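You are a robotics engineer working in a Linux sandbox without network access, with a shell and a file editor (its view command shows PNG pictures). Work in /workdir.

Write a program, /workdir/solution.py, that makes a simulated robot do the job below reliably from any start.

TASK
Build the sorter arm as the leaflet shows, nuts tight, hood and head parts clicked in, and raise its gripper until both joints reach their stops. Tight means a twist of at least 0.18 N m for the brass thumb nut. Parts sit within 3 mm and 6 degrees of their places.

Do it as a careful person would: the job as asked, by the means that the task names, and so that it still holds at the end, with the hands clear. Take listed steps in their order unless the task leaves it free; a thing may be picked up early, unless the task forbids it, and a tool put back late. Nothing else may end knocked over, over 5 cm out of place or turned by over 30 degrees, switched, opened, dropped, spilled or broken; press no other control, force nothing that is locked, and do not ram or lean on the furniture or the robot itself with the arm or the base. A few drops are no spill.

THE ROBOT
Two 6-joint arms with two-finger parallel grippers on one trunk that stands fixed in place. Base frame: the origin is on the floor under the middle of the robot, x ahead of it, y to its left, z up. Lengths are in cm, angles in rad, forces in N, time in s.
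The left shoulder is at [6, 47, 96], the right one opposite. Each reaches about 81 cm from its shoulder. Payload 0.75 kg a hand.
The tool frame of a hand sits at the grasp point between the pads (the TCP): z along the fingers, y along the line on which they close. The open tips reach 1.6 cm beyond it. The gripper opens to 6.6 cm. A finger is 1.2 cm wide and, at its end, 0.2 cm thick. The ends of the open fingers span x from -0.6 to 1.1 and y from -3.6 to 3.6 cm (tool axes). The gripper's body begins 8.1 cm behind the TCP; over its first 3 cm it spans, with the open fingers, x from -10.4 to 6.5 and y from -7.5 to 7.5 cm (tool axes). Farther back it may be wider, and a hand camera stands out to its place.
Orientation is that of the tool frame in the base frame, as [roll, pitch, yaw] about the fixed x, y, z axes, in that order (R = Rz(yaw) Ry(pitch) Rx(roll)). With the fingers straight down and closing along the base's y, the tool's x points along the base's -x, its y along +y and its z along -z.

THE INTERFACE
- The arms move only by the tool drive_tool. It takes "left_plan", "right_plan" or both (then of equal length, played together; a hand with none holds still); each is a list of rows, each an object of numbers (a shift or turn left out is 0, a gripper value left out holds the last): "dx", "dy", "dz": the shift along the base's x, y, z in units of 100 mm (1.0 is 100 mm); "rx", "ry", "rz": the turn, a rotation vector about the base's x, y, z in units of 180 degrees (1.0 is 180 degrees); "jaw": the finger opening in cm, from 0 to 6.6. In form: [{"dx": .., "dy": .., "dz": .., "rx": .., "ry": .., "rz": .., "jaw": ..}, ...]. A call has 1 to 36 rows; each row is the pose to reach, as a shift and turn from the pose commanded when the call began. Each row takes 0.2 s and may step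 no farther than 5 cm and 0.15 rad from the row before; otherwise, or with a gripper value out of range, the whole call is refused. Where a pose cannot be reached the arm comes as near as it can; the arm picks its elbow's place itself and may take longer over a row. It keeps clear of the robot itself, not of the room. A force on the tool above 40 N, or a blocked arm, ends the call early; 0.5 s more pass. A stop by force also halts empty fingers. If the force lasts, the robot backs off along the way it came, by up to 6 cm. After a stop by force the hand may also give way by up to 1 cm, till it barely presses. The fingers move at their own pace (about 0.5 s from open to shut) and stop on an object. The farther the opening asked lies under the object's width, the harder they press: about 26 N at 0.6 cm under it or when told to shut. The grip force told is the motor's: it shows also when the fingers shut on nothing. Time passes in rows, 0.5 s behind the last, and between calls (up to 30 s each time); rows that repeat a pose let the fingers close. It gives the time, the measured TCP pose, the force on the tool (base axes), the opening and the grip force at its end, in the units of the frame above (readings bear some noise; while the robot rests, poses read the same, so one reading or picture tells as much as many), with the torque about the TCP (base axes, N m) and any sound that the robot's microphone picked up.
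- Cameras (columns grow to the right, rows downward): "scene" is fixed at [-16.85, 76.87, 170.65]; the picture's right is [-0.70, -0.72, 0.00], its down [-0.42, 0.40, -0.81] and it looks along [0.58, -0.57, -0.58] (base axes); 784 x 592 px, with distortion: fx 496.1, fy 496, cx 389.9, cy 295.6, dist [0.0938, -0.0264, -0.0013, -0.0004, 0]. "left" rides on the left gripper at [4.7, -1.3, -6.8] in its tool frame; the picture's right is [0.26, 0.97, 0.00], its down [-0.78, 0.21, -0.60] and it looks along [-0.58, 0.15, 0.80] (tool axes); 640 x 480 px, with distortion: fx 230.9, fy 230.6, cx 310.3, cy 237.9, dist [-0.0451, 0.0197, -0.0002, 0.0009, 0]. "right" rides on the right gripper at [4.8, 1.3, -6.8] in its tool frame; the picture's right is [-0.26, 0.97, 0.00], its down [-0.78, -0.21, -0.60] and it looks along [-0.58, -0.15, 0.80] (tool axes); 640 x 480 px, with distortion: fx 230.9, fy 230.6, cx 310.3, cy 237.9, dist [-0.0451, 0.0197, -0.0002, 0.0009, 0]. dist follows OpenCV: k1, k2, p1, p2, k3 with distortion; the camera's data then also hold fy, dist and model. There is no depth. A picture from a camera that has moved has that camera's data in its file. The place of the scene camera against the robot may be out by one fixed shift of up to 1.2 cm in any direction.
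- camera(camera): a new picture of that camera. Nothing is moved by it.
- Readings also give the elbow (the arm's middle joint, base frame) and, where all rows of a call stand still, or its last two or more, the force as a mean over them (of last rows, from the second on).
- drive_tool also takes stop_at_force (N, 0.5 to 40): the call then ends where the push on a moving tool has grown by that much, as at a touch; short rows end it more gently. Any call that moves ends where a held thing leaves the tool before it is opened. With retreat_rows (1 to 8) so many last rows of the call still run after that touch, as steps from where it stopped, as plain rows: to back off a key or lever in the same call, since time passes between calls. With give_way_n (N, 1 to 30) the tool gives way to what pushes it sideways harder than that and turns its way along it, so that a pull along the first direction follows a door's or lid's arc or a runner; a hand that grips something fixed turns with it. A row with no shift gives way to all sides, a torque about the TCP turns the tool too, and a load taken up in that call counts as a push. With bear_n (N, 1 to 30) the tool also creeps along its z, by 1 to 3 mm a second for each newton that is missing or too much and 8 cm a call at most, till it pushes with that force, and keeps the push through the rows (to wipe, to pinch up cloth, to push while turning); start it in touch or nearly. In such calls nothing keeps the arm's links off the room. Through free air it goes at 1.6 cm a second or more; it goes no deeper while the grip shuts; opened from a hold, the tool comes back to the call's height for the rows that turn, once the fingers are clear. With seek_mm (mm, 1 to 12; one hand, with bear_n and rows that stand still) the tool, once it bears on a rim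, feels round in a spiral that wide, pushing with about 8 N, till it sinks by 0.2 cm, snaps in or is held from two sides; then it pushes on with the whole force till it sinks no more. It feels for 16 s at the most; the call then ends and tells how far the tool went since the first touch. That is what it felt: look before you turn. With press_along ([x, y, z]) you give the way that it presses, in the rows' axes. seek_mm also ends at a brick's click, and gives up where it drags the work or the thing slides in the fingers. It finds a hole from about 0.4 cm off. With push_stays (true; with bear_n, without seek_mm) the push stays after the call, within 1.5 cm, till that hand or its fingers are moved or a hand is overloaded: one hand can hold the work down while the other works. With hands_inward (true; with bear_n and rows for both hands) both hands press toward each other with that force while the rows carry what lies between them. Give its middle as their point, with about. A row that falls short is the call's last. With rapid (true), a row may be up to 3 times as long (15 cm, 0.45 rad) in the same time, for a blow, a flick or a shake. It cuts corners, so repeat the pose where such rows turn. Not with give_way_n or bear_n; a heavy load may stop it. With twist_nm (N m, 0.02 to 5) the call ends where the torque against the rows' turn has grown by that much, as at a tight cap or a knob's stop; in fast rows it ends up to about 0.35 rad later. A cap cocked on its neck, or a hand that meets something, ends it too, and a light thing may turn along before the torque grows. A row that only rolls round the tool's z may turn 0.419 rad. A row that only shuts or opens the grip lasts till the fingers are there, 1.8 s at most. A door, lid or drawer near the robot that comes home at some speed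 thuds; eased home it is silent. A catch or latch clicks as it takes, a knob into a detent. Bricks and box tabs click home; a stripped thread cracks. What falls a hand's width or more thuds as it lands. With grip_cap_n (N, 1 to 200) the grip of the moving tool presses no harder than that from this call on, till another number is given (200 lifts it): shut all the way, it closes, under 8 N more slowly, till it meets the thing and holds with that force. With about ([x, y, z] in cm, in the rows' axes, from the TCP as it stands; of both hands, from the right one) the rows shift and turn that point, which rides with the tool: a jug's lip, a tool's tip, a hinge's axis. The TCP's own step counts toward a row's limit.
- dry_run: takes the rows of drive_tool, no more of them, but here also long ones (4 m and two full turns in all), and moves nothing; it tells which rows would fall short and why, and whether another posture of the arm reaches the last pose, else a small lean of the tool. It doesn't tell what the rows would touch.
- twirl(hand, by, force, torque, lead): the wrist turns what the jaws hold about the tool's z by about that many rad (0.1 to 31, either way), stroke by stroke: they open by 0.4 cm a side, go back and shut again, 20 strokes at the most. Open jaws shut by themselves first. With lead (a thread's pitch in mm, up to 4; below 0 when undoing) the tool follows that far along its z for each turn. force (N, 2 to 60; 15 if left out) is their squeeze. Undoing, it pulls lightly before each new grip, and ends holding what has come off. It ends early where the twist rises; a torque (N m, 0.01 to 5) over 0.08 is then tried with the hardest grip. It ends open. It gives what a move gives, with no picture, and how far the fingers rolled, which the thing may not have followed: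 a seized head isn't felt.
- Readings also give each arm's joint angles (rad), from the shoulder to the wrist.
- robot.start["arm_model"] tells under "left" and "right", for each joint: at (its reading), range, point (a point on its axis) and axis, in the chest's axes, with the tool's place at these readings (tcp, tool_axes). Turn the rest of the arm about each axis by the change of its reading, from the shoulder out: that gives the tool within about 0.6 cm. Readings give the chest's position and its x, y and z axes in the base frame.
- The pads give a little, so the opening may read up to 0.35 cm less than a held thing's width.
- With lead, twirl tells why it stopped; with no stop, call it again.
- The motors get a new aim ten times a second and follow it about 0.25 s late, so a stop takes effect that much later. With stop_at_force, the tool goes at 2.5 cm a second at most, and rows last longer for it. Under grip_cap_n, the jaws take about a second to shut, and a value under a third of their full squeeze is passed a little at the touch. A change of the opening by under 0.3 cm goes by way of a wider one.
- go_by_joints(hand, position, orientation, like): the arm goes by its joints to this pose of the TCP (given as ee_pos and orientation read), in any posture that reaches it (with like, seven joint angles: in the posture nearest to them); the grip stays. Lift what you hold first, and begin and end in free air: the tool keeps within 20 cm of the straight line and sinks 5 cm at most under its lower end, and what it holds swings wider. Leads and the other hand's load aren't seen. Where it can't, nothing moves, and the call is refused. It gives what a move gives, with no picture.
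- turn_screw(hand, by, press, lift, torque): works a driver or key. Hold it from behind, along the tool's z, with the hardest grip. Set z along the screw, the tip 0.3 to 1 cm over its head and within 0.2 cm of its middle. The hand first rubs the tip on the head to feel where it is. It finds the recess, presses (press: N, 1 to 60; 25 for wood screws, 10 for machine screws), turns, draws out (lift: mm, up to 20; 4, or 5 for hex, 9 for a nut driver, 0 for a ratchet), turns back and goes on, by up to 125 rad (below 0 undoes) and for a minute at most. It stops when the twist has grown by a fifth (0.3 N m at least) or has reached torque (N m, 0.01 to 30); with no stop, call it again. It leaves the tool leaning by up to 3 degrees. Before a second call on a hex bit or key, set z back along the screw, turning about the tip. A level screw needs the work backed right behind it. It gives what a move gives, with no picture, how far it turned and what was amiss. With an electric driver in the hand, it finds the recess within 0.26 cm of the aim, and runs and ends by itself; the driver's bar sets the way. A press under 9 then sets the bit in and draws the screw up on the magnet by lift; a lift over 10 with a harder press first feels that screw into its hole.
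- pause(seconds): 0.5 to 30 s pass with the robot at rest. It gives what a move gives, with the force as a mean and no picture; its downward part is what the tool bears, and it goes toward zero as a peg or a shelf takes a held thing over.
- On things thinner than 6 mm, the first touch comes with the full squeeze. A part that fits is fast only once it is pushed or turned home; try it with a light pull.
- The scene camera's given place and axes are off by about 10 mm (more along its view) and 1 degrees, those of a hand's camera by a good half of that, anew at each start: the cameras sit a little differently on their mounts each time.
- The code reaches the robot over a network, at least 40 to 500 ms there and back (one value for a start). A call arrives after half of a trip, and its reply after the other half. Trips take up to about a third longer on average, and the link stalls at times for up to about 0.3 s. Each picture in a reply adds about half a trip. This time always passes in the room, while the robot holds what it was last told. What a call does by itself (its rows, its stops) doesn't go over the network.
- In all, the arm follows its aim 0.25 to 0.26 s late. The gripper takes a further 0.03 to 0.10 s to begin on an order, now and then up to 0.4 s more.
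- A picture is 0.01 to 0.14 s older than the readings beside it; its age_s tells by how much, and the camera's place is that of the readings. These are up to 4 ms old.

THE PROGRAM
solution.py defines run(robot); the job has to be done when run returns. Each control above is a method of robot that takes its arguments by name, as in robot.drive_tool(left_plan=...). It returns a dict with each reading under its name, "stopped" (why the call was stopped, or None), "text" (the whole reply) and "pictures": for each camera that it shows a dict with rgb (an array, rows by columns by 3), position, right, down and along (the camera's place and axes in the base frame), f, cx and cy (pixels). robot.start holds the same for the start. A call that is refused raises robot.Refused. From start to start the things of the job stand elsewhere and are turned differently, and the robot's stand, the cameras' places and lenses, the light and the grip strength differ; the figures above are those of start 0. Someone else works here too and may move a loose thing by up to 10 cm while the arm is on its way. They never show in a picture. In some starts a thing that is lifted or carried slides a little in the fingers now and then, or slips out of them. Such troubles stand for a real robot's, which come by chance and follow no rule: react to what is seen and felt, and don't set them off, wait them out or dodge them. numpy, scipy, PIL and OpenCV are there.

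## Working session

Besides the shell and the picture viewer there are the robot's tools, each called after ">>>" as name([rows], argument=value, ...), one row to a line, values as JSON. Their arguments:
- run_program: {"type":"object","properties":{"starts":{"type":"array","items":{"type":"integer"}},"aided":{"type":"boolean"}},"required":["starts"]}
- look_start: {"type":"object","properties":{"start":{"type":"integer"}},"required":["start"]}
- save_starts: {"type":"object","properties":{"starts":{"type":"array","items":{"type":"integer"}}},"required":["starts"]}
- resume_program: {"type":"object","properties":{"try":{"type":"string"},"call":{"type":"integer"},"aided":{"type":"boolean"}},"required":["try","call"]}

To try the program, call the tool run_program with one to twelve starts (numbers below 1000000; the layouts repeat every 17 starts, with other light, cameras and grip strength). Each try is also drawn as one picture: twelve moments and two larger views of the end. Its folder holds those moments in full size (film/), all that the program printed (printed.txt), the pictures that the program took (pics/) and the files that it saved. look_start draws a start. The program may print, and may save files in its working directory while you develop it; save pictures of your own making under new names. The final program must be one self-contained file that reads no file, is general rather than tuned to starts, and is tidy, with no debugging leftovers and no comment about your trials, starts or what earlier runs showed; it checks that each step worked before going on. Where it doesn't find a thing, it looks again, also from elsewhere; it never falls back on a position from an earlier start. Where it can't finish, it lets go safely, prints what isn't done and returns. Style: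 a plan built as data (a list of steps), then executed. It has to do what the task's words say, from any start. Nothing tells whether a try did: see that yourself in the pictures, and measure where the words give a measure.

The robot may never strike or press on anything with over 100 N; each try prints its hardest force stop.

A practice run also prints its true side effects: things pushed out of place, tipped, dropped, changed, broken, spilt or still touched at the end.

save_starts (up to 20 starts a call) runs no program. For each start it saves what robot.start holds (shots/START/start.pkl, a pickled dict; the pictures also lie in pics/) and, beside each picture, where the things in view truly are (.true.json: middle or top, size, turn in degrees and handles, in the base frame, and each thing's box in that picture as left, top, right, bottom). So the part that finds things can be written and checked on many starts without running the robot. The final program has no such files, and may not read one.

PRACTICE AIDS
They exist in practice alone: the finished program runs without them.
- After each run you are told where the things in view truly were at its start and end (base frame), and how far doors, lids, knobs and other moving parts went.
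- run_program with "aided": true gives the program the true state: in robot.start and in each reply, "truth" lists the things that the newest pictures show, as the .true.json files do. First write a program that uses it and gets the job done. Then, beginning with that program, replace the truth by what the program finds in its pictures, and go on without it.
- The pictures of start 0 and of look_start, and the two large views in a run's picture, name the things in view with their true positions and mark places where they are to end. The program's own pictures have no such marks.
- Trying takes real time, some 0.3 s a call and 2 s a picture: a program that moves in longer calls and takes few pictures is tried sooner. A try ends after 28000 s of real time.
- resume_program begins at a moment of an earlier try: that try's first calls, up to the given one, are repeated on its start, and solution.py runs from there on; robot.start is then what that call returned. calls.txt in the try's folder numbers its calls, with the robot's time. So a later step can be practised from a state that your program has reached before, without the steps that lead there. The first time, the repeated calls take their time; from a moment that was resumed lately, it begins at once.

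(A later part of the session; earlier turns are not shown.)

```bash
cd /workdir; sed -n '/MARK 2 step/,$p' runs/017_start1/notes.txt | cut -c1-130 | head -70; echo; sed -n '/MARK 2 step/,$p' runs/017_start11/notes.txt | cut -c1-130 | head -75
```

```text
22 MARK 2 step
22 strap left -0/30 1.16 
30  at [0.8 -0.4 -1.2|-0.1 0.1 0.1]
31  gap -0.11
33  held 0.96 [-0.3 -0.2 -0.1|0.3 0.3 -0.1] -0.11
33 MARK 2 held
35   see 0.92 0.95 [-0.7 0.4 24.5|-0.0 -0.0 0.4] T[0.5 0.8 23.5|t0 0.0] F1
39   see 0.94 0.93 [-0.6 -1.5 13.5|-0.6 0.4 -0.1] T[0.5 -1.2 12.5|t1 0.0] F-1
44   touch 0.85 0.84 [0.4 1.0 2.2|0.1 1.1 -0.0] T[0.5 0.8 1.5|t1 0.0] F3
44 MARK 2 in
48  done 0.98 [0.8 0.8 0.9|0.1 -0.0 -0.1] T[0.5 0.8 -0.5|t0 0.0]
48 MARK 3 step
48 strap left -0/3 0.39 
56  at [0.7 1.1 -0.7|-0.5 -0.1 0.1]
57  gap -0.09
59  held 0.95 [0.6 -0.1 0.5|0.1 0.1 -0.2] -0.09
59 MARK 3 held
62   see 0.88 0.89 [-2.8 -0.5 27.1|0.0 0.3 0.1] T[-3.5 0.2 26.5|t1 0.0] F1
64   see 0.91 0.81 [-0.4 0.2 17.0|-0.3 0.3 -0.1] T[-0.5 0.2 16.5|t0 0.0] F-0
69   touch 0.75 0.74 [0.9 0.9 0.3|0.2 0.1 0.1] T[0.5 1.2 -0.5|t1 0.0] F6
69 MARK 3 in
73  done 0.99 [0.7 0.7 -0.1|-0.0 -0.1 -0.0] T[0.5 1.2 -0.5|t0 0.0]
73 MARK 4 step
73 thumb nut left 30/10 0.76 
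79  at [-0.4 0.7 -0.9|-0.2 0.0 0.4]
80  gap -0.09
82  held 0.67 [-0.9 0.0 0.5|-0.1 -2.9 -0.1] -0.09
82 MARK 4 held
84   see 0.91 0.48 [3.9 -1.0 14.7|-0.8 1.4 -0.3] T[4.0 -1.2 14.0|t3 1.0] F1
88   see 0.94 0.46 [-2.0 -0.1 4.3|0.3 -0.3 0.4] T[-2.0 -0.2 4.0|t4 1.0] F0
90   touch 0.94 0.68 [0.1 -0.1 -0.1|-0.4 0.5 -0.4] T[-0.0 -1.2 0.0|t0 -2.0] F5
90 MARK 4 on
90 joints [0.44, 0.8, 0.96, 0.11, 1.22, 2.47] ["left joints allow a turn about the tool's z of: [5.411, -0.524]"]
90 start q6 2.466 lag 0.000 tw 0.051 gap 2.44 [-9.40 4.60 5.00] [-0.98 -1.21 14.58] 26.90
91 roll0 q6 -2.190 lag 0.010 tw 0.045 gap 2.41 [-2.50 1.80 -2.70] [-0.44 -0.64 7.95] 27.00
94 back q6 2.204 lag 0.004 tw -0.001 gap 3.52 [2.90 -1.70 0.30] [0.10 0.14 11.59] 0.10
95  nut 0.58 0.68 [0.1 -0.3 5.2|0.0 -0.0 0.1] T[-0.0 -0.2 5.5|t0 -1.0]
97 moved q6 2.203 lag 0.001 tw 0.010 gap 3.52 [-2.80 1.50 -0.80] [0.34 -0.31 13.07] 0.00
98 shut q6 2.205 lag 0.003 tw -0.039 gap 2.55 [2.50 -2.00 0.30] [0.35 -0.34 14.17] 8.60
99 roll1 q6 -2.194 lag 0.006 tw 0.028 gap 2.59 [-3.10 2.40 -0.10] [-0.52 -0.75 14.08] 11.20
101 back q6 2.195 lag -0.005 tw -0.006 gap 3.49 [-3.90 1.60 -2.10] [1.38 -0.15 16.60] 0.10
102  nut 0.61 0.67 [0.2 -0.2 5.0|0.0 -0.0 0.1] T[-0.0 -0.2 4.5|t0 1.0]
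105 moved q6 2.200 lag -0.000 tw 0.025 gap 3.49 [3.50 -2.70 0.10] [0.90 -0.43 13.69] 0.00
106 shut q6 2.200 lag -0.000 tw -0.028 gap 2.52 [4.30 -1.40 1.20] [0.80 -0.53 13.69] 7.70
107 roll2 q6 -2.199 lag 0.001 tw 0.054 gap 2.57 [0.40 -0.60 0.00] [-0.89 -0.91 13.39] 10.90
109 back q6 2.198 lag -0.002 tw -0.022 gap 3.51 [2.20 -1.20 0.20] [-0.32 -0.04 14.76] 0.10
110  nut 0.60 0.74 [0.2 -0.3 4.2|0.0 -0.0 0.1] T[-0.0 -0.2 3.5|t0 -1.0]
111 shut q6 2.198 lag -0.002 tw 0.005 gap 2.55 [2.60 -0.80 0.80] [0.78 -0.29 14.44] 8.20
112 roll3 q6 -2.194 lag 0.006 tw 0.040 gap 2.62 [-0.60 -0.20 0.10] [-0.22 -1.60 13.31] 10.20
114 back q6 2.199 lag -0.001 tw 0.006 gap 3.50 [-1.60 1.60 -0.50] [-0.25 -0.68 13.71] 0.10
115  nut 0.63 0.73 [0.3 -0.3 3.6|0.0 0.0 0.2] T[-0.0 -0.2 3.5|t0 -1.0]
116 shut q6 2.200 lag 0.000 tw 0.011 gap 2.55 [-3.90 1.30 0.90] [-0.29 -0.68 14.15] 7.90
117 roll4 q6 -2.192 lag 0.008 tw 0.033 gap 2.60 [-0.90 0.70 -0.40] [-0.74 -1.56 14.08] 10.00
119 back q6 2.203 lag 0.003 tw 0.027 gap 3.50 [-2.50 0.90 -1.00] [0.42 -0.46 15.28] 0.10
120  nut 0.61 0.74 [0.3 -0.3 3.0|-0.0 0.0 0.1] T[-0.0 -0.2 2.5|t0 -1.0]
122 moved q6 2.198 lag -0.001 tw 0.005 gap 3.50 [1.70 -0.90 -0.60] [-0.43 0.66 10.44] 0.00
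123 shut q6 2.196 lag -0.004 tw 0.032 gap 2.53 [0.90 -1.10 0.80] [0.28 -0.30 10.32] 8.10
124    ! stopped in row 8 (left hand): the held thing left the tool; the commanded pose is now the measured one
125 roll5 q6 -0.297 lag -0.001 tw -0.007 gap 1.36 [-3.10 2.50 -0.20] [-7.69 -3.87 6.57] 4.50
127    ! stopped in row 9 (left hand): the arm was blocked (hand on something outside); the commanded pose is now the measured one
128 back q6 1.974 lag -0.002 tw -0.011 gap 3.47 [3.90 -2.60 1.40] [20.01 -16.68 9.08] 0.20
129  nut 0.59 0.57 [1.3 0.8 1.7|-0.2 -0.1 0.8] T[0.8 0.4 2.5|t0 0.0]
132 moved q6 1.940 lag 0.001 tw 0.019 gap 3.45 [-3.90 0.60 -0.70] [-1.11 -1.50 12.78] 0.00
133 shut q6 1.937 lag -0.001 tw -0.009 gap 2.58 [4.30 -1.80 0.50] [-1.22 0.23 13.65] 8.10
134 roll6 q6 -2.195 lag 0.005 tw 0.058 gap 2.57 [1.00 -0.20 0.40] [-1.57 0.81 14.59] 8.10
136 back q6 2.200 lag -0.000 tw -0.001 gap 3.46 [-1.20 0.10 0.10] [-0.29 -1.38 14.61] 0.10
137  nut 0.60 0.74 [1.1 0.6 1.3|-0.2 0.1 0.7] T[0.8 0.4 1.5|t0 4.0]
139 moved q6 2.203 lag 0.002 tw -0.007 gap 3.46 [-3.40 1.00 -1.20] [-0.11 -0.86 13.78] 0.00
140 shut q6 2.200 lag -0.001 tw -0.041 gap 2.54 [0.70 0.20 1.30] [-0.42 0.18 14.30] 7.60
141 roll7 q6 -2.195 lag 0.005 tw 0.013 gap 2.44 [-4.00 3.20 2.70] [-1.31 0.14 16.83] 8.10

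22 MARK 2 step
22 strap left -0/30 1.75 
29  at [0.3 1.2 1.0|-0.2 0.1 -0.3]
30  gap -0.11
32  held 0.96 [-0.3 -0.2 -0.2|-0.3 1.1 -0.2] -0.11
32 MARK 2 held
34   see 0.81 0.92 [1.2 -1.3 23.0|-0.5 0.8 0.2] T[2.5 -1.2 22.5|t1 0.0] F0
38   see 0.74 0.94 [-1.4 -0.5 12.8|-0.0 0.0 0.1] T[-0.5 -1.2 12.5|t1 0.0] F-2
43   touch 0.74 0.85 [0.5 0.8 0.5|0.3 0.4 0.0] T[-0.5 0.8 -0.5|t1 0.0] F12
43 MARK 2 in
47  done 0.95 [0.9 0.7 0.3|0.0 0.1 0.2] T[0.5 0.8 -0.5|t0 0.0]
47 MARK 3 step
47 strap left -0/3 0.40 
55  at [-1.1 2.2 -1.6|0.0 -0.3 0.2]
56  gap -0.11
58  held 0.95 [-0.0 -0.2 0.2|-1.1 -0.3 -0.2] -0.11
58 MARK 3 held
61   see 0.75 0.82 [-0.7 -2.5 25.9|-0.3 -0.5 0.2] T[-0.5 -2.8 25.5|t1 0.0] F1
63   see 0.79 0.76 [-0.1 0.7 18.8|0.1 -0.0 0.3] T[-0.5 1.2 18.5|t1 0.0] F1
68   touch 0.68 0.69 [-0.3 0.1 0.0|-0.1 -0.5 0.3] T[-0.5 0.2 -0.5|t1 0.0] F9
68 MARK 3 in
72  done 0.95 [0.5 0.7 0.1|-0.0 -0.1 0.2] T[-0.5 1.2 -0.5|t0 0.0]
72 MARK 4 step
72 thumb nut left 30/15 0.78 
80  at [0.6 1.2 1.1|-0.1 0.1 -0.1]
81  gap -0.08
83  held 0.78 [-0.8 -0.1 1.0|0.0 -2.9 -0.0] -0.08
83 MARK 4 held
85   see 0.86 0.64 [0.3 -0.7 14.8|0.1 -0.5 -0.2] T[0.0 -1.2 15.0|t3 -4.0] F1
89   see 0.88 0.60 [-0.6 -0.8 7.1|0.5 -1.0 -0.1] T[-1.0 -1.2 7.0|t2 -4.0] F2
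93   see 0.89 0.59 [0.4 -0.6 9.6|0.3 -0.3 0.1] T[0.0 -0.2 10.0|t1 -4.0] F2
96   touch 0.89 0.65 [0.1 -0.0 0.2|-0.7 1.2 0.1] T[0.0 -0.2 0.0|t0 -3.0] F9
96 MARK 4 on
96 joints [0.49, 0.86, 0.84, 0.18, 1.2, 2.57] ["left joints allow a turn about the tool's z of: [5.585, -0.349]"]
96 start q6 2.568 lag 0.003 tw 0.042 gap 2.42 [-5.10 2.60 8.90] [1.32 0.41 13.40] 33.20
97 roll0 q6 -2.152 lag 0.048 tw 0.453 gap 2.71 [-11.10 5.90 7.80] [3.56 -4.03 4.07] 32.60
100 back q6 0.497 lag -0.003 tw -0.051 gap 3.47 [-1.50 1.70 -1.30] [3.02 -0.05 6.91] 0.20
101  nut 0.39 0.67 [-0.0 0.9 4.9|-0.0 0.0 0.0] T[0.0 -0.2 5.5|t0 -1.0]
104 moved q6 0.499 lag 0.001 tw 0.005 gap 3.47 [-2.90 0.70 -0.70] [-1.15 1.36 14.05] 0.00
105 shut q6 0.497 lag -0.001 tw -0.032 gap 2.56 [2.60 -0.90 0.90] [0.21 1.27 14.66] 32.50
105 MARK 4 down
106 step q6 0.480 lag 0.012 tw 0.036 gap 2.56 [-1.10 -0.20 -0.20] [0.21 1.18 14.67] 33.00
107 step q6 0.449 lag 0.010 tw 0.052 gap 2.56 [-1.60 0.50 -0.10] [0.19 1.17 14.68] 33.00
108 step q6 0.420 lag 0.011 tw 0.052 gap 2.56 [-3.90 1.30 -0.30] [0.21 1.18 14.79] 33.10
109 step q6 0.392 lag 0.014 tw 0.045 gap 2.56 [-4.20 1.70 0.20] [0.23 1.17 14.89] 33.30
110 step q6 0.358 lag 0.010 tw 0.024 gap 2.55 [1.40 -0.60 0.40] [0.29 1.28 14.81] 33.30
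111 step q6 0.328 lag 0.010 tw 0.052 gap 2.55 [-2.80 0.70 -0.60] [0.25 1.17 14.82] 33.20
112 step q6 0.301 lag 0.012 tw 0.022 gap 2.55 [-3.80 1.60 -0.10] [0.28 1.16 15.02] 32.90
113 step q6 0.267 lag 0.009 tw 0.061 gap 2.56 [1.00 -0.50 -0.60] [0.35 1.36 14.94] 33.00
114 step q6 0.233 lag 0.005 tw 0.004 gap 2.56 [3.10 -1.80 4.00] [0.32 1.48 14.86] 33.10
115 step q6 0.211 lag 0.012 tw 0.018 gap 2.56 [-1.20 0.80 -0.10] [0.37 1.36 14.96] 33.00
116 step q6 0.179 lag 0.011 tw 0.054 gap 2.50 [-0.50 0.60 0.10] [0.42 1.35 14.98] 33.60
117 step q6 0.148 lag 0.010 tw 0.052 gap 2.50 [-1.30 0.90 0.00] [0.38 1.34 15.09] 33.60
118 step q6 0.118 lag 0.010 tw 0.048 gap 2.50 [-1.20 -0.10 -0.30] [0.42 1.32 15.09] 32.50
119 step q6 0.090 lag 0.012 tw 0.035 gap 2.49 [-1.50 1.10 1.10] [0.46 1.32 15.21] 33.40
120 step q6 0.056 lag 0.008 tw 0.012 gap 2.49 [-1.80 0.00 0.70] [0.43 1.30 15.22] 32.80
121 step q6 0.028 lag 0.009 tw 0.081 gap 2.51 [-2.50 0.20 -0.30] [0.46 1.39 15.23] 33.20
122 step q6 -0.005 lag 0.006 tw 0.031 gap 2.51 [-0.60 -0.20 0.50] [0.51 1.38 15.35] 32.90
123 step q6 -0.030 lag 0.012 tw 0.065 gap 2.50 [1.10 0.60 0.70] [0.57 1.35 15.35] 32.40
124 step q6 -0.062 lag 0.009 tw 0.010 gap 2.50 [-1.70 0.20 0.80] [0.41 1.32 15.55] 32.90
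125 step q6 -0.094 lag 0.008 tw 0.021 gap 2.52 [-1.20 0.70 0.10] [0.45 1.31 15.56] 32.90
127  nut 0.45 0.80 [0.5 1.0 4.5|0.0 -0.2 -0.1] T[1.0 -0.2 5.5|t0 -2.0]
130 MARK 5 step
130 thumb nut left -0/0 0.02 
138  at [3.6 -0.2 0.4|0.1 0.7 -0.1]
141  at [0.9 0.6 0.2|0.1 0.2 -0.0]
142  gap -0.06
144  held 0.70 [-0.5 0.1 -0.3|-0.7 0.9 -0.0] -0.06
144 MARK 5 held
146   see 0.60 0.70 [2.0 -2.9 16.3|-0.3 1.6 -0.6] T[4.0 -2.8 17.0|t1 -5.0] F2
150   see 0.62 0.69 [-1.1 1.2 4.8|-0.3 0.4 0.1] T[1.0 1.2 6.0|t1 -4.0] F1
152   touch 0.65 0.66 [-0.6 -0.1 -0.7|-0.3 1.1 0.2] T[1.0 0.2 0.0|t0 -4.0] F10
152 MARK 5 on
152 joints [0.66, 0.64, 1.22, 0.03, 1.26, 2.25] ["left joints allow a turn about the tool's z of: [5.236, -0.698]"]
152 start q6 2.248 lag 0.000 tw 0.004 gap 2.48 [-1.00 1.30 10.40] [0.76 0.69 10.68] 33.00
```

```bash
cd /workdir; ls; ls src dev runs | head -100; wc -l src/*; cat mk.sh
```

```text
__pycache__
dev
mk.sh
pics
runs
shots
solution.py
src
start0
v
dev:
aid.py
an1.py
an2.py
an3.py
an4.py
an5.py
an6.py
ba0.py
basefit.pkl
basefit2.pkl
body1.py
calls.py
cams005.pkl
colours.pkl
crops.py
e1.py
e2.py
e3.py
e4.py
e5.py
e6.py
e7.py
e8.py
ed.py
err1.py
err2.py
fing0.py
fing1.py
fing2.py
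fing3.py
fitbase.py
fitbase2.py
fitparts.py
fr1.py
fr2.py
fr3.py
geo.py
lag1.py
layouts.pkl
leaf.py
lib.py
log.py
m1.py
m2.py
m3.py
mklay.py
models0.py
models1.py
mount16.pkl
n1.py
pk.py
plot.py
rd.py
replay.py
sb.py
sheet.py
show.py
t1.py
t2.py
t3.py
t4.py
t5.py
t6.py
t7.py
t8.py
t9.py
u1.py
u2.py
u3.py
v1.py
v2.py
xl2.py
xlib.py
z1.py
zoom.py

runs:
002_start1
003_start0
004_start16
005_start16
006_start16
007_start16
007_start4
008_start16
008_start4
009_start17
009_start18
009_start19
009_start20
009_start21
009_start22
009_start23
009_start24
009_start25
010_start16
010_start20
010_start21
011_start16
  142 src/a_kin.py
  140 src/b_solid.py
  176 src/c_models.py
  221 src/d_vision.py
  220 src/e_arm.py
  240 src/f_world.py
  250 src/g_plan.py
  209 src/h_skills.py
 1598 total
#!/bin/bash
# usage: [R=run:call] mk.sh <letters> <dev files...>
cd /workdir; L=$1; shift
cat $(for c in $(echo $L | fold -w1); do ls src/${c}_*.py; done) dev/log.py dev/aid.py $(for f in "$@"; do echo dev/$f.py; done) > solution.py
if [ -n "$R" ]; then echo "_RESUME_AT = ${R#*:}; _RESUME = '$(base64 -w0 runs/${R%:*}/ck/${R#*:}.pkl)'" >> solution.py; else echo "_RESUME = None" >> solution.py; fi
python -m py_compile solution.py && wc -l solution.py
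```

```bash
cd /workdir; cat src/a_kin.py src/b_solid.py
```

```text
import functools
import itertools
import math
from dataclasses import dataclass

import cv2
import numpy as np
from scipy.spatial import cKDTree
from scipy.spatial.transform import Rotation

DEG = math.pi / 180
UP = np.array([0, 0, 1.0])
DOWN = np.diag([-1.0, 1.0, -1.0])


# ---------------------------------------------------------------- rigid motions

def rot(vector):
    """Rotation matrix of a rotation vector."""
    return cv2.Rodrigues(np.asarray(vector, float).reshape(3, 1).copy())[0]


def rotvec(matrix):
    return Rotation.from_matrix(matrix[:3, :3]).as_rotvec()


def rot_x(a):
    c, s = math.cos(a), math.sin(a)
    return np.array([[1, 0, 0], [0, c, -s], [0, s, c]])


def rot_y(a):
    c, s = math.cos(a), math.sin(a)
    return np.array([[c, 0, s], [0, 1, 0], [-s, 0, c]])


def rot_z(a):
    c, s = math.cos(a), math.sin(a)
    return np.array([[c, -s, 0], [s, c, 0], [0, 0, 1]])


def pose(place=(0, 0, 0), axes=None):
    result = np.eye(4)
    result[:3, 3] = place
    if axes is not None:
        result[:3, :3] = axes
    return result


def inv(frame):
    return pose(-frame[:3, :3].T @ frame[:3, 3], frame[:3, :3].T)


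def apply(frame, points):
    return np.asarray(points, float) @ frame[:3, :3].T + frame[:3, 3]


def shifted(frame, by):
    return pose(frame[:3, 3] + by, frame[:3, :3])


def raised(frame, height):
    return shifted(frame, height * UP)


def nudged(frame, step):
    """The frame shifted by step[:3] and turned about its own origin by step[3:] (outer axes)."""
    return pose(frame[:3, 3] + step[:3], rot(step[3:]) @ frame[:3, :3])


def difference(frame, reference):
    """The step that nudges reference into frame."""
    return np.r_[frame[:3, 3] - reference[:3, 3], rotvec(frame[:3, :3] @ reference[:3, :3].T)]


def yaw_of(frame):
    return math.atan2(frame[1, 0], frame[0, 0])


def tilt_of(frame):
    return math.acos(max(-1.0, min(1.0, frame[2, 2])))


def norm(vector):
    return float(np.linalg.norm(vector))


def unit(vectors):
    vectors = np.asarray(vectors, float)
    return vectors / np.maximum(np.linalg.norm(vectors, axis=-1, keepdims=True), 1e-12)


# ---------------------------------------------------------------- arm kinematics

UPPER_ARM, ELBOW_SKEW, FOREARM, HAND = 30.594, 0.1974, 30.0, 20.0
JOINT_LOW = np.array([-3.05, -1.81, 0.04, -3.05, -1.83, -3.05])
JOINT_HIGH = np.array([3.05, 1.22, 2.68, 3.05, 2.19, 3.05])


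class Chain:
    """Waist, shoulder, elbow and a three-joint wrist; the left arm mirrors the right one."""

    def __init__(self, shoulder, sign):
        self.shoulder = np.array(shoulder, float)
        self.sign = sign

    def links(self, q):
        """Tool pose, and a point on each joint's axis and that axis."""
        s = self.sign
        waist = rot_z(s * q[0])
        elbow = self.shoulder + UPPER_ARM * waist @ rot_y(q[1] + ELBOW_SKEW)[:, 2]
        forearm = waist @ rot_y(q[1] + q[2]) @ rot_z(s * q[3])
        wrist = elbow + FOREARM * forearm[:, 2]
        hand = forearm @ rot_y(q[4]) @ rot_z(s * q[5])
        points = np.array([self.shoulder, self.shoulder, elbow, wrist, wrist, wrist])
        axes = np.array([s * waist[:, 2], waist[:, 1], waist[:, 1], s * forearm[:, 2], forearm[:, 1], s * hand[:, 2]])
        return pose(wrist + HAND * hand[:, 2], hand), points, axes

    def forward(self, q):
        return self.links(q)[0]

    def jacobian(self, q):
        tool, points, axes = self.links(q)
        return np.c_[np.cross(axes, tool[:3, 3] - points), axes].T

    def stretch(self, tool):
        """Distance from the shoulder to the wrist."""
        return norm(tool[:3, 3] - HAND * tool[:3, 2] - self.shoulder)

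    def inverse(self, tool, near=None):
        """Joint angles with the elbow up and the wrist bent forward; out of reach the arm points at the place."""
        x, y, z = tool[:3, 3] - HAND * tool[:3, 2] - self.shoulder
        span = min(math.sqrt(x * x + y * y + z * z), UPPER_ARM + FOREARM - 1e-6)
        bend = math.acos(max(-1.0, (span ** 2 - UPPER_ARM ** 2 - FOREARM ** 2) / (2 * UPPER_ARM * FOREARM)))
        lean = math.atan2(math.hypot(x, y), z) - math.atan2(FOREARM * math.sin(bend), UPPER_ARM + FOREARM * math.cos(bend))
        heading = math.atan2(y, x)
        m = (rot_z(heading) @ rot_y(lean + bend)).T @ tool[:3, :3]
        q = np.array([self.sign * heading, lean - ELBOW_SKEW, bend + ELBOW_SKEW, self.sign * math.atan2(m[1, 2], m[0, 2]),
                      math.acos(min(1.0, max(-1.0, m[2, 2]))), self.sign * math.atan2(m[2, 1], -m[2, 0])])
        if near is not None:
            q[[3, 5]] += 2 * math.pi * np.round((near - q)[[3, 5]] / (2 * math.pi))
        return q


# ---------------------------------------------------------------- solids made of convex pieces

NOTHING, PLAIN, METAL, WOOD, ORANGE, BRASS, BLACK, WHITE, BLUE, GREEN, YELLOW, RED, GLASS, FINGER, HOLE, KNURL = range(16)


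def rectangle(x, y, z):
    return np.array([(x[0], y[0], z), (x[1], y[0], z), (x[1], y[1], z), (x[0], y[1], z)], float)


def box(material, x, y, z):
    """A piece is (material, one end's outline, the other end's outline, whether its sides are round).
    A single number for x or y is half the width about zero."""
    x, y = [(-a, a) if np.isscalar(a) else a for a in (x, y)]
    return material, rectangle(x, y, z[0]), rectangle(x, y, z[1]), False


def bevelled(material, x, y, height, bevel):
    def level(inset, z):
        a, b, c = x - inset, y - inset, bevel - 0.5 * inset
        return np.array([(a, b - c, z), (a - c, b, z), (c - a, b, z), (-a, b - c, z),
                         (-a, c - b, z), (c - a, -b, z), (a - c, -b, z), (a, c - b, z)])
    levels = level(bevel, 0), level(0, bevel), level(0, height - bevel), level(bevel, height)
    return [(material, low, high, False) for low, high in zip(levels, levels[1:])]


def slab(material, outline, axis, span):
    """A convex outline in the two other axes, drawn out along one axis."""
    return material, *[np.insert(np.array(outline, float), axis, level, axis=1) for level in span], False


def rod(material, start, end, radius, sides=16):
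    start, end = np.array(start, float), np.array(end, float)
    along = unit(end - start)
    first = unit(np.cross(along, (0, 1, 0) if abs(along[1]) < 0.9 else (1, 0, 0)))
    angles = np.arange(sides)[:, None] * 2 * math.pi / sides
    ring = (np.cos(angles) * first + np.sin(angles) * np.cross(along, first)) / math.cos(math.pi / sides) ** 0.67
    return material, start + radius * ring, end + radius * ring, True


def peg(material, x, y, z, radius, sides=16):
    return rod(material, (x, y, z[0]), (x, y, z[1]), radius, sides)


def moved(frame, pieces):
    return [(material, apply(frame, a), apply(frame, b), smooth) for material, a, b, smooth in pieces]


class Solid:
    def __init__(self, pieces):
        self.pieces = pieces
        corners, normals, anchors, edges, starts = [], [], [], [], []
        for index, (_, a, b, smooth) in enumerate(pieces):
            n, v, f = len(a), len(corners), len(normals)
            middle = (a.mean(0) + b.mean(0)) / 2
            sides = np.cross(np.roll(b, -1, 0) - a, b - np.roll(a, -1, 0))
            caps = [np.cross(e - e.mean(0), np.roll(e, -1, 0) - e.mean(0)).sum(0) for e in (a, b)]
            points = np.r_[a, a[:1], b[:1]]
            outward = unit(np.r_[sides, caps])
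            outward *= np.sign(((points - middle) * outward).sum(1))[:, None]
            starts.append(f)
            corners += [*a, *b]
            normals += list(outward)
            anchors += list(points)
            for i in range(n):
                j = (i + 1) % n
                edges += [(v + i, v + j, f + i, f + n, index, 0), (v + n + i, v + n + j, f + i, f + n + 1, index, 0),
                          (v + j, v + n + j, f + i, f + j, index, smooth)]
        self.corners, self.normals, self.edges = np.array(corners), np.array(normals), np.array(edges, int)
        self.offsets = (self.normals * anchors).sum(1)
        self.starts = np.array(starts)
        self.counts = np.diff(np.r_[self.starts, len(normals)])
        self.materials = np.array([p[0] for p in pieces])
        clouds = [np.r_[p[1], p[2]] for p in pieces]
        self.middles = np.array([(c.min(0) + c.max(0)) / 2 for c in clouds])
        self.radii = np.array([np.linalg.norm(c - m, axis=1).max() for c, m in zip(clouds, self.middles)])
        self.low, self.high = self.corners.min(0), self.corners.max(0)

    def planes(self, index):
        span = slice(self.starts[index], self.starts[index] + self.counts[index])
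        return self.normals[span], self.offsets[span]

    def cast(self, origin, rays):
        """Distance along each unit ray to the first piece that it meets, and that piece (-1: none)."""
        depth, piece = np.full(len(rays), np.inf), np.full(len(rays), -1)
        to = self.middles - origin
        along = rays @ to.T
        near = (to * to).sum(1) - along * np.abs(along) < self.radii ** 2
        for index in np.flatnonzero(near.any(0)):
            chosen = np.flatnonzero(near[:, index])
            normals, offsets = self.planes(index)
            rate = normals @ rays[chosen].T
            reach = (offsets - normals @ origin)[:, None] / np.where(rate == 0, 1e-12, rate)
            enter = np.where(rate < 0, reach, 0).max(0)
            hit = (enter < np.where(rate >= 0, reach, np.inf).min(0)) & (enter < depth[chosen])
            depth[chosen[hit]], piece[chosen[hit]] = enter[hit], index
        return depth, piece

    def distance(self, points, within=3.0):
        """How far each point lies outside the solid (a lower bound, at most within)."""
        result = np.full(len(points), float(within))
        close = np.flatnonzero(((points > self.low - within) & (points < self.high + within)).all(1))
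        if len(close):
            points = points[close]
            square = (points ** 2).sum(1)[:, None] - 2 * points @ self.middles.T + (self.middles ** 2).sum(1)
            near = square < (self.radii + within) ** 2
            for index in np.flatnonzero(near.any(0)):
                chosen = np.flatnonzero(near[:, index])
                normals, offsets = self.planes(index)
                gap = (normals @ points[chosen].T - offsets[:, None]).max(0)
                result[close[chosen]] = np.minimum(result[close[chosen]], gap)
        return result

    def points(self):
        """Points along all edges, for clearance checks."""
        spacing = 0.6
        a, b = self.corners[self.edges[:, 0]], self.corners[self.edges[:, 1]]
        counts = np.ceil(np.linalg.norm(b - a, axis=1) / spacing).astype(int) + 1
        points = np.concatenate([np.linspace(p, q, n) for p, q, n in zip(a, b, counts)])
        return points[np.unique(np.round(points / (0.6 * spacing)), axis=0, return_index=True)[1]]


def gap_between(solid, frame, other, within):
    """The clearance (at most within) between a solid at that pose in the other's frame, and the other."""
    corners = apply(frame, solid.corners)
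    if (corners.min(0) > other.high + within).any() or (corners.max(0) < other.low - within).any():
        return within
    return min(other.distance(apply(frame, solid.points), within).min(), solid.distance(apply(inv(frame), other.points), within).min())


def cast_all(things, rays):
    """things: (solid, pose in the camera's frame). Gives depth, material and the number of the thing."""
    depth, material, which = np.full(len(rays), np.inf), np.zeros(len(rays), int), np.full(len(rays), -1)
    for number, (solid, frame) in enumerate(things):
        reach, piece = solid.cast(inv(frame)[:3, 3], rays @ frame[:3, :3])
        nearer = reach < depth
        depth[nearer], material[nearer], which[nearer] = reach[nearer], solid.materials[piece[nearer]], number
    return depth, material, which
```

```bash
cd /workdir; cat src/c_models.py
```

```text
# ---------------------------------------------------------------- the hand, the kit's base and its parts

def finger_pieces():
    def wedge(outline, thickness):
        inner = np.array([(x, 0.1 * (TIP - z), z) for x, z in outline])
        return FINGER, inner, inner + [(0, thickness(z), 0) for _, z in outline], False
    return [wedge([(0.03, TIP), (1.03, TIP), (2.16, -3.9), (-2.41, -5.1)], lambda z: 0.165 + 0.318 * (TIP - z)),
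            wedge([(1.9, -3.55), (2.69, -4.26), (2.93, -4.7), (2.93, -5.1), (2.64, -5.55), (2.08, -5.75), (-1.8, -5.8),
                   (-2.26, -5.55), (-2.41, -5.1)], lambda z: 1.87),
            box(FINGER, (-1.71, 2.08), (0.76, 2.6), (-8.1, -5.8))]


@functools.lru_cache(maxsize=64)
def fingers(gap):
    one = moved(pose((0, gap / 2, 0)), finger_pieces())
    return Solid(one + moved(pose(axes=np.diag([1, -1, 1])), one))


@functools.lru_cache(maxsize=64)
def padded_fingers(gap):
    return Solid(fingers(gap).pieces + [box(FINGER, 0.6, (s * gap / 2, s * (gap / 2 + 0.2)), (0, TIP)) for s in (1, -1)])


TIP, WIDE_OPEN = 1.6, 6.6
HAND_BODY = Solid([box(FINGER, (-1.9, 2.4), 7.6, (-11.2, -8.1)), box(FINGER, (4.2, 6.5), 2.2, (-9.6, -7.0)),
                   box(FINGER, (1.7, 6.0), 2.0, (-13.5, -9.6)), box(FINGER, (-7.0, 1.7), 1.8, (-15.0, -11.2)),
                   slab(FINGER, [(-8.4, -10.0), (-10.4, -10.4), (-12.7, -13.0), (-11.0, -15.5), (-6.3, -15.0), (-6.3, -11.4)], 1, (-2.4, 2.4)),
                   peg(FINGER, 0, 0, (-24, -15), 4.2, 8)])


def wall(axis, inner, outward, span, z, thickness=0.27):
    """A pocket's wall with its lead-in."""
    outer = inner + outward * thickness
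    return slab(ORANGE, [(inner, z[0]), (outer, z[0]), (outer, z[1] - 0.08), (inner + outward * 0.255, z[1]), (inner, z[1] - 0.24)],
                axis, span)


def pocket(x, y, half_x, half_y, z):
    return [piece for s in (1, -1) for piece in (wall(1, x + s * half_x, s, (y - half_y - 0.27, y + half_y + 0.27), z),
                                                 wall(0, y + s * half_y, s, (x - half_x - 0.27, x + half_x + 0.27), z))]


# The base's frame: origin under the middle of its board, FEET above the desk; x toward the head, z up.
DESK, FEET = 75.0, 0.6
BOARD_TOP, DECK_TOP, POST_TOP, HEAD_TOP = 1.5, 6.7, 9.25, 9.2
TURRET_X, ARM_Y, POST_X, POST_Y, PAD_X, FRONT_Y = -8.75, 1.0, 5.25, 5.82, 2.29, -6.0
SHOULDER_PIVOT, ELBOW_PIVOT = np.array([TURRET_X, ARM_Y, 10.8]), np.array([1.3, ARM_Y, 19.2])


def base_pieces():
    x, y = TURRET_X, ARM_Y
    pieces = [box(WOOD, 18.25, 9, (0, BOARD_TOP)), box(WOOD, (12, 13.9), (y - 1, y + 1), (BOARD_TOP, HEAD_TOP - 0.4)),
              box(METAL, (x - 4.4, x + 4.4), (y - 4.66, y + 4.66), (DECK_TOP - 0.4, DECK_TOP)),
              peg(PLAIN, x, y, (BOARD_TOP, DECK_TOP - 0.4), 4.0),
              box(ORANGE, (PAD_X - 3.31, PAD_X + 3.31), (FRONT_Y - 2.11, FRONT_Y + 2.11), (BOARD_TOP, 1.9)),
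              *pocket(-15.35, 0, 1.09, 2.1, (BOARD_TOP, 3.4)), *pocket(11.76, FRONT_Y, 3.53, 1.77, (BOARD_TOP, 2.31))]
    for s in (1, -1):
        pieces += [box(METAL, (x - 6.02, x + 6.02), (y + s * 4.66, y + s * 7.82), (DECK_TOP - 0.4, DECK_TOP)),
                   wall(0, y + s * 7.49, s, (x - 2.57, x + 2.57), (DECK_TOP, 7.43), 0.32),
                   slab(PLAIN, [(x - 2.7, DECK_TOP), (x + 2.7, DECK_TOP), (x + 2, 11.5), (x + 1, 12.6), (x, 12.85), (x - 1, 12.6),
                                (x - 2, 11.5)], 1, (y + s * 1.9, y + s * 2.25)),
                   peg(BRASS, PAD_X + s * 2.5, FRONT_Y + s * 1.2, (1.9, 2.4), 0.34, 10),
                   peg(BRASS, PAD_X + s * 2.5, FRONT_Y + s * 1.2, (2.4, 2.87), 0.17, 10)]
        for u, top in ((-1, 10.5), (1, 10.1)):
            pieces += [wall(1, x + u * 2.57, u, (y + s * near, y + s * far), (DECK_TOP, 7.92), 0.49)
                       for near, far in ((4.24, 7.52), (3.02, 3.71))]
            pieces += [peg(METAL, x + u * POST_X, y + s * POST_Y, (DECK_TOP, POST_TOP), 0.6),
                       peg(METAL, x + u * POST_X, y + s * POST_Y, (POST_TOP, top), 0.29, 10)]
    return pieces


def upper_arm_pieces():
    outline = [(TURRET_X - 1.6, 10.6), (TURRET_X + 1, 9.5), (2.5, 18.1), (2.9, 19.5), (1.9, 20.7), (0.3, 20.4), (TURRET_X - 1.1, 12)]
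    return [slab(PLAIN, outline, 1, (ARM_Y + s * 1.4, ARM_Y + s * 1.85)) for s in (1, -1)]


def forearm_pieces():
    pieces = [rod(PLAIN, (0.5, ARM_Y, 20.4), (8.2, ARM_Y, 9.8), 1.2),
              box(METAL, (6.9, 18.05), (ARM_Y - 1.9, ARM_Y + 1.9), (HEAD_TOP - 0.4, HEAD_TOP))]
    pieces += [box(PLAIN, (7.2, 8.9), (ARM_Y + s * 1.2, ARM_Y + s * 1.5), (HEAD_TOP, 11.1)) for s in (1, -1)]
    for x, half_x, half_y in ((10.6, 0.78, 1.53), (13.21, 0.73, 1.34), (16.23, 1.33, 1.63)):
        pieces += pocket(x, ARM_Y, half_x, half_y, (HEAD_TOP, 9.88))
    return pieces


BASE = Solid(base_pieces() + upper_arm_pieces() + forearm_pieces())


# A part's frame: origin under the middle of its body, z up, x and y as the base's when it is in place.
def banded_servo(x, y, band, levels, ears, label):
    return [box(material, x, y, z) for material, z in zip((BLACK, band, BLACK), zip(levels, levels[1:]))] + [
        box(BLACK, *ears), box(METAL, x + 0.01, *label)]


def claw_pieces():
    outlines = ([(1.3, 0.63), (1.3, 1.35), (3.6, 2.09), (3.6, 1.41)], [(5.75, 0.42), (5.75, 0.77), (3.6, 2.09), (3.6, 1.41)])
    return [box(BLACK, 1.27, 1.54, (0, 2.1))] + [
        slab(METAL, np.array(outline) * (1, s), 2, (1.0, 1.7)) for outline in outlines for s in (1, -1)]


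SHAPES = {
    'battery': bevelled(BLUE, 3.5, 1.68, 2.0, 0.14) + [box(WHITE, 2.63, 1.23, (1.9, 2.01))],
    'turret servo': banded_servo(0.99, 2.0, RED, (0, 0.9, 2.56, 3.65), (0.84, 2.7, (2.78, 3.03)), (1.44, (1.0, 2.3))) + [
        peg(WHITE, 0, 1.0, (4.1, 4.6), 1.15), peg(WHITE, 0, 1.0, (4.6, 6.0), 0.72)],
    'large servo': [box(BLACK, 2.49, 2.19, (0, 2.5)), box(BLACK, 3.3, (1.13, 1.41), (0.22, 2.28)),
                    box(WHITE, 1.8, (-0.91, 0.6), (2.4, 2.51)), rod(METAL, (1.27, 2.6, 1.25), (1.27, 2.98, 1.25), 1.0)],
    'strap': [box(ORANGE, 6.2, 0.89, (0, 0.6))] + [peg(HOLE, s * POST_X, 0, (0.5, 0.605), 0.37, 10) for s in (1, -1)],
    'thumb nut': [peg(BRASS, 0, 0, (1.3, 1.405), 1.26, 24), peg(KNURL, 0, 0, (0.3, 1.4), 1.27, 24), peg(HOLE, 0, 0, (1.3, 1.41), 0.35, 10)],
    'servo board': [box(GREEN, 3.0, 1.79, (0, 0.16)), box(METAL, 0.9, 0.79, (0.16, 1.6)),
                    box(BLUE, (-2.81, -1.91), (0.02, 1.61), (0.16, 1.03)), box(BLACK, (1.41, 2.78), (-1.6, -0.96), (0.16, 0.9))] + [
        peg(HOLE, s * 2.5, s * 1.19, (0.06, 0.165), 0.23, 8) for s in (1, -1)],
    'hood': [box(GLASS, 3.6, 2.4, (0, 3.0))],
    'wrist servo': banded_servo(0.75, 1.48, BLUE, (0, 0.66, 1.97, 2.65), (0.61, 1.8, (2.02, 2.22)), (1.07, (0.75, 1.76))) + [
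        peg(WHITE, 0, 0.74, (2.95, 3.2), 0.65)],
    'wrist camera': [box(YELLOW, 0.68, 1.28, (0, 4.38)), rod(HOLE, (0.68, 0, 3.4), (1.22, 0, 3.4), 0.66)],
    'claw': claw_pieces(),
}


@dataclass(frozen=True)
class Grip:
    """Where a part may be pinched: the closing line's yaw (degrees), the width there and spots for the fingertips."""
    yaws: tuple
    width: float
    spots: tuple
    lean: int = 45
    cost: float = 0.0


class Kind:
    """A kind of part. It looks and fits the same after 1 / folds of a turn; it is spotted by its colour."""

    def __init__(self, name, colour, folds, grips, number=1):
        self.name, self.colour, self.folds, self.grips, self.number = name, colour, folds, grips, number
        self.solid = Solid(SHAPES[name])
        self.core = self.solid.middles[self.solid.materials == colour][0]
        self.radius = float(np.linalg.norm(self.solid.corners - self.core, axis=1).max())


KINDS = {kind.name: kind for kind in (
    Kind('battery', BLUE, 2, [Grip((90,), 3.36, ((0, 0, 1.0),))]),
    Kind('turret servo', BLACK, 1, [Grip((0, 45, 90, 135), 1.44, ((0, 1.0, 5.05),))]),
    Kind('large servo', BLACK, 1, [Grip((0,), 4.98, ((0, -0.3, 1.4), (0, -1.0, 1.4), (0, -1.6, 1.4)))], number=2),
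    Kind('strap', ORANGE, 2, [Grip((90,), 1.78, ((0, 0, 0.08),), lean=30)], number=2),
    Kind('thumb nut', BRASS, 36, [Grip((0, 30, 60, 90, 120, 150), 2.54, ((0, 0, 0.3),), lean=15)], number=2),
    Kind('servo board', GREEN, 1, [Grip((0,), 1.8, ((0, 0, 0.5),)), Grip((90,), 1.58, ((0, 0, 0.5),))]),
    Kind('hood', GLASS, 2, [Grip((90,), 4.8, tuple((x, 0, 2.0) for x in (0, -2.0, 2.0, -2.7, 2.7)))]),
    Kind('wrist servo', BLACK, 1, [Grip((0,), 1.5, ((0, 0, 1.2),)), Grip((90,), 3.6, ((0, 0, 1.4),), cost=1.0)]),
    Kind('wrist camera', YELLOW, 1, [Grip((90,), 2.56, ((0, 0, 2.4),))]),
    Kind('claw', BLACK, 1, [Grip((90,), 3.08, ((0, 0, 0.9),))]))}


@dataclass(frozen=True)
class Seat:
    """A part's place on the base; entry is the height above it at which the part meets its guide."""
    kind: str
    place: tuple
    entry: float
    yaw: float = 0.0
    threaded: bool = False

    @property
    def frame(self):
        return pose(self.place, rot_z(self.yaw * DEG))


BATTERY_BAY = Seat('battery', (11.76, FRONT_Y, BOARD_TOP), 0.81)
TURRET_POCKET = Seat('turret servo', (-15.35, 0, BOARD_TOP), 1.9)
CRADLES = [Seat('large servo', (TURRET_X, ARM_Y + s * 5.25, DECK_TOP), 1.22, 90 + s * 90) for s in (1, -1)]
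STRAP_POSTS = [Seat('strap', (TURRET_X, ARM_Y + s * POST_Y, POST_TOP), 1.25) for s in (1, -1)]
STUDS = [Seat('thumb nut', (TURRET_X - POST_X, ARM_Y + s * POST_Y, POST_TOP + 0.6), 0.65, threaded=True) for s in (1, -1)]
BOARD_PINS = Seat('servo board', (PAD_X, FRONT_Y, 2.4), 0.47)
HOOD_PAD = Seat('hood', (PAD_X, FRONT_Y, BOARD_TOP), 2.5)
HEAD_POCKETS = [Seat(kind, (x, ARM_Y, HEAD_TOP), 0.68) for kind, x in (('wrist servo', 10.6), ('wrist camera', 13.21), ('claw', 16.23))]
```

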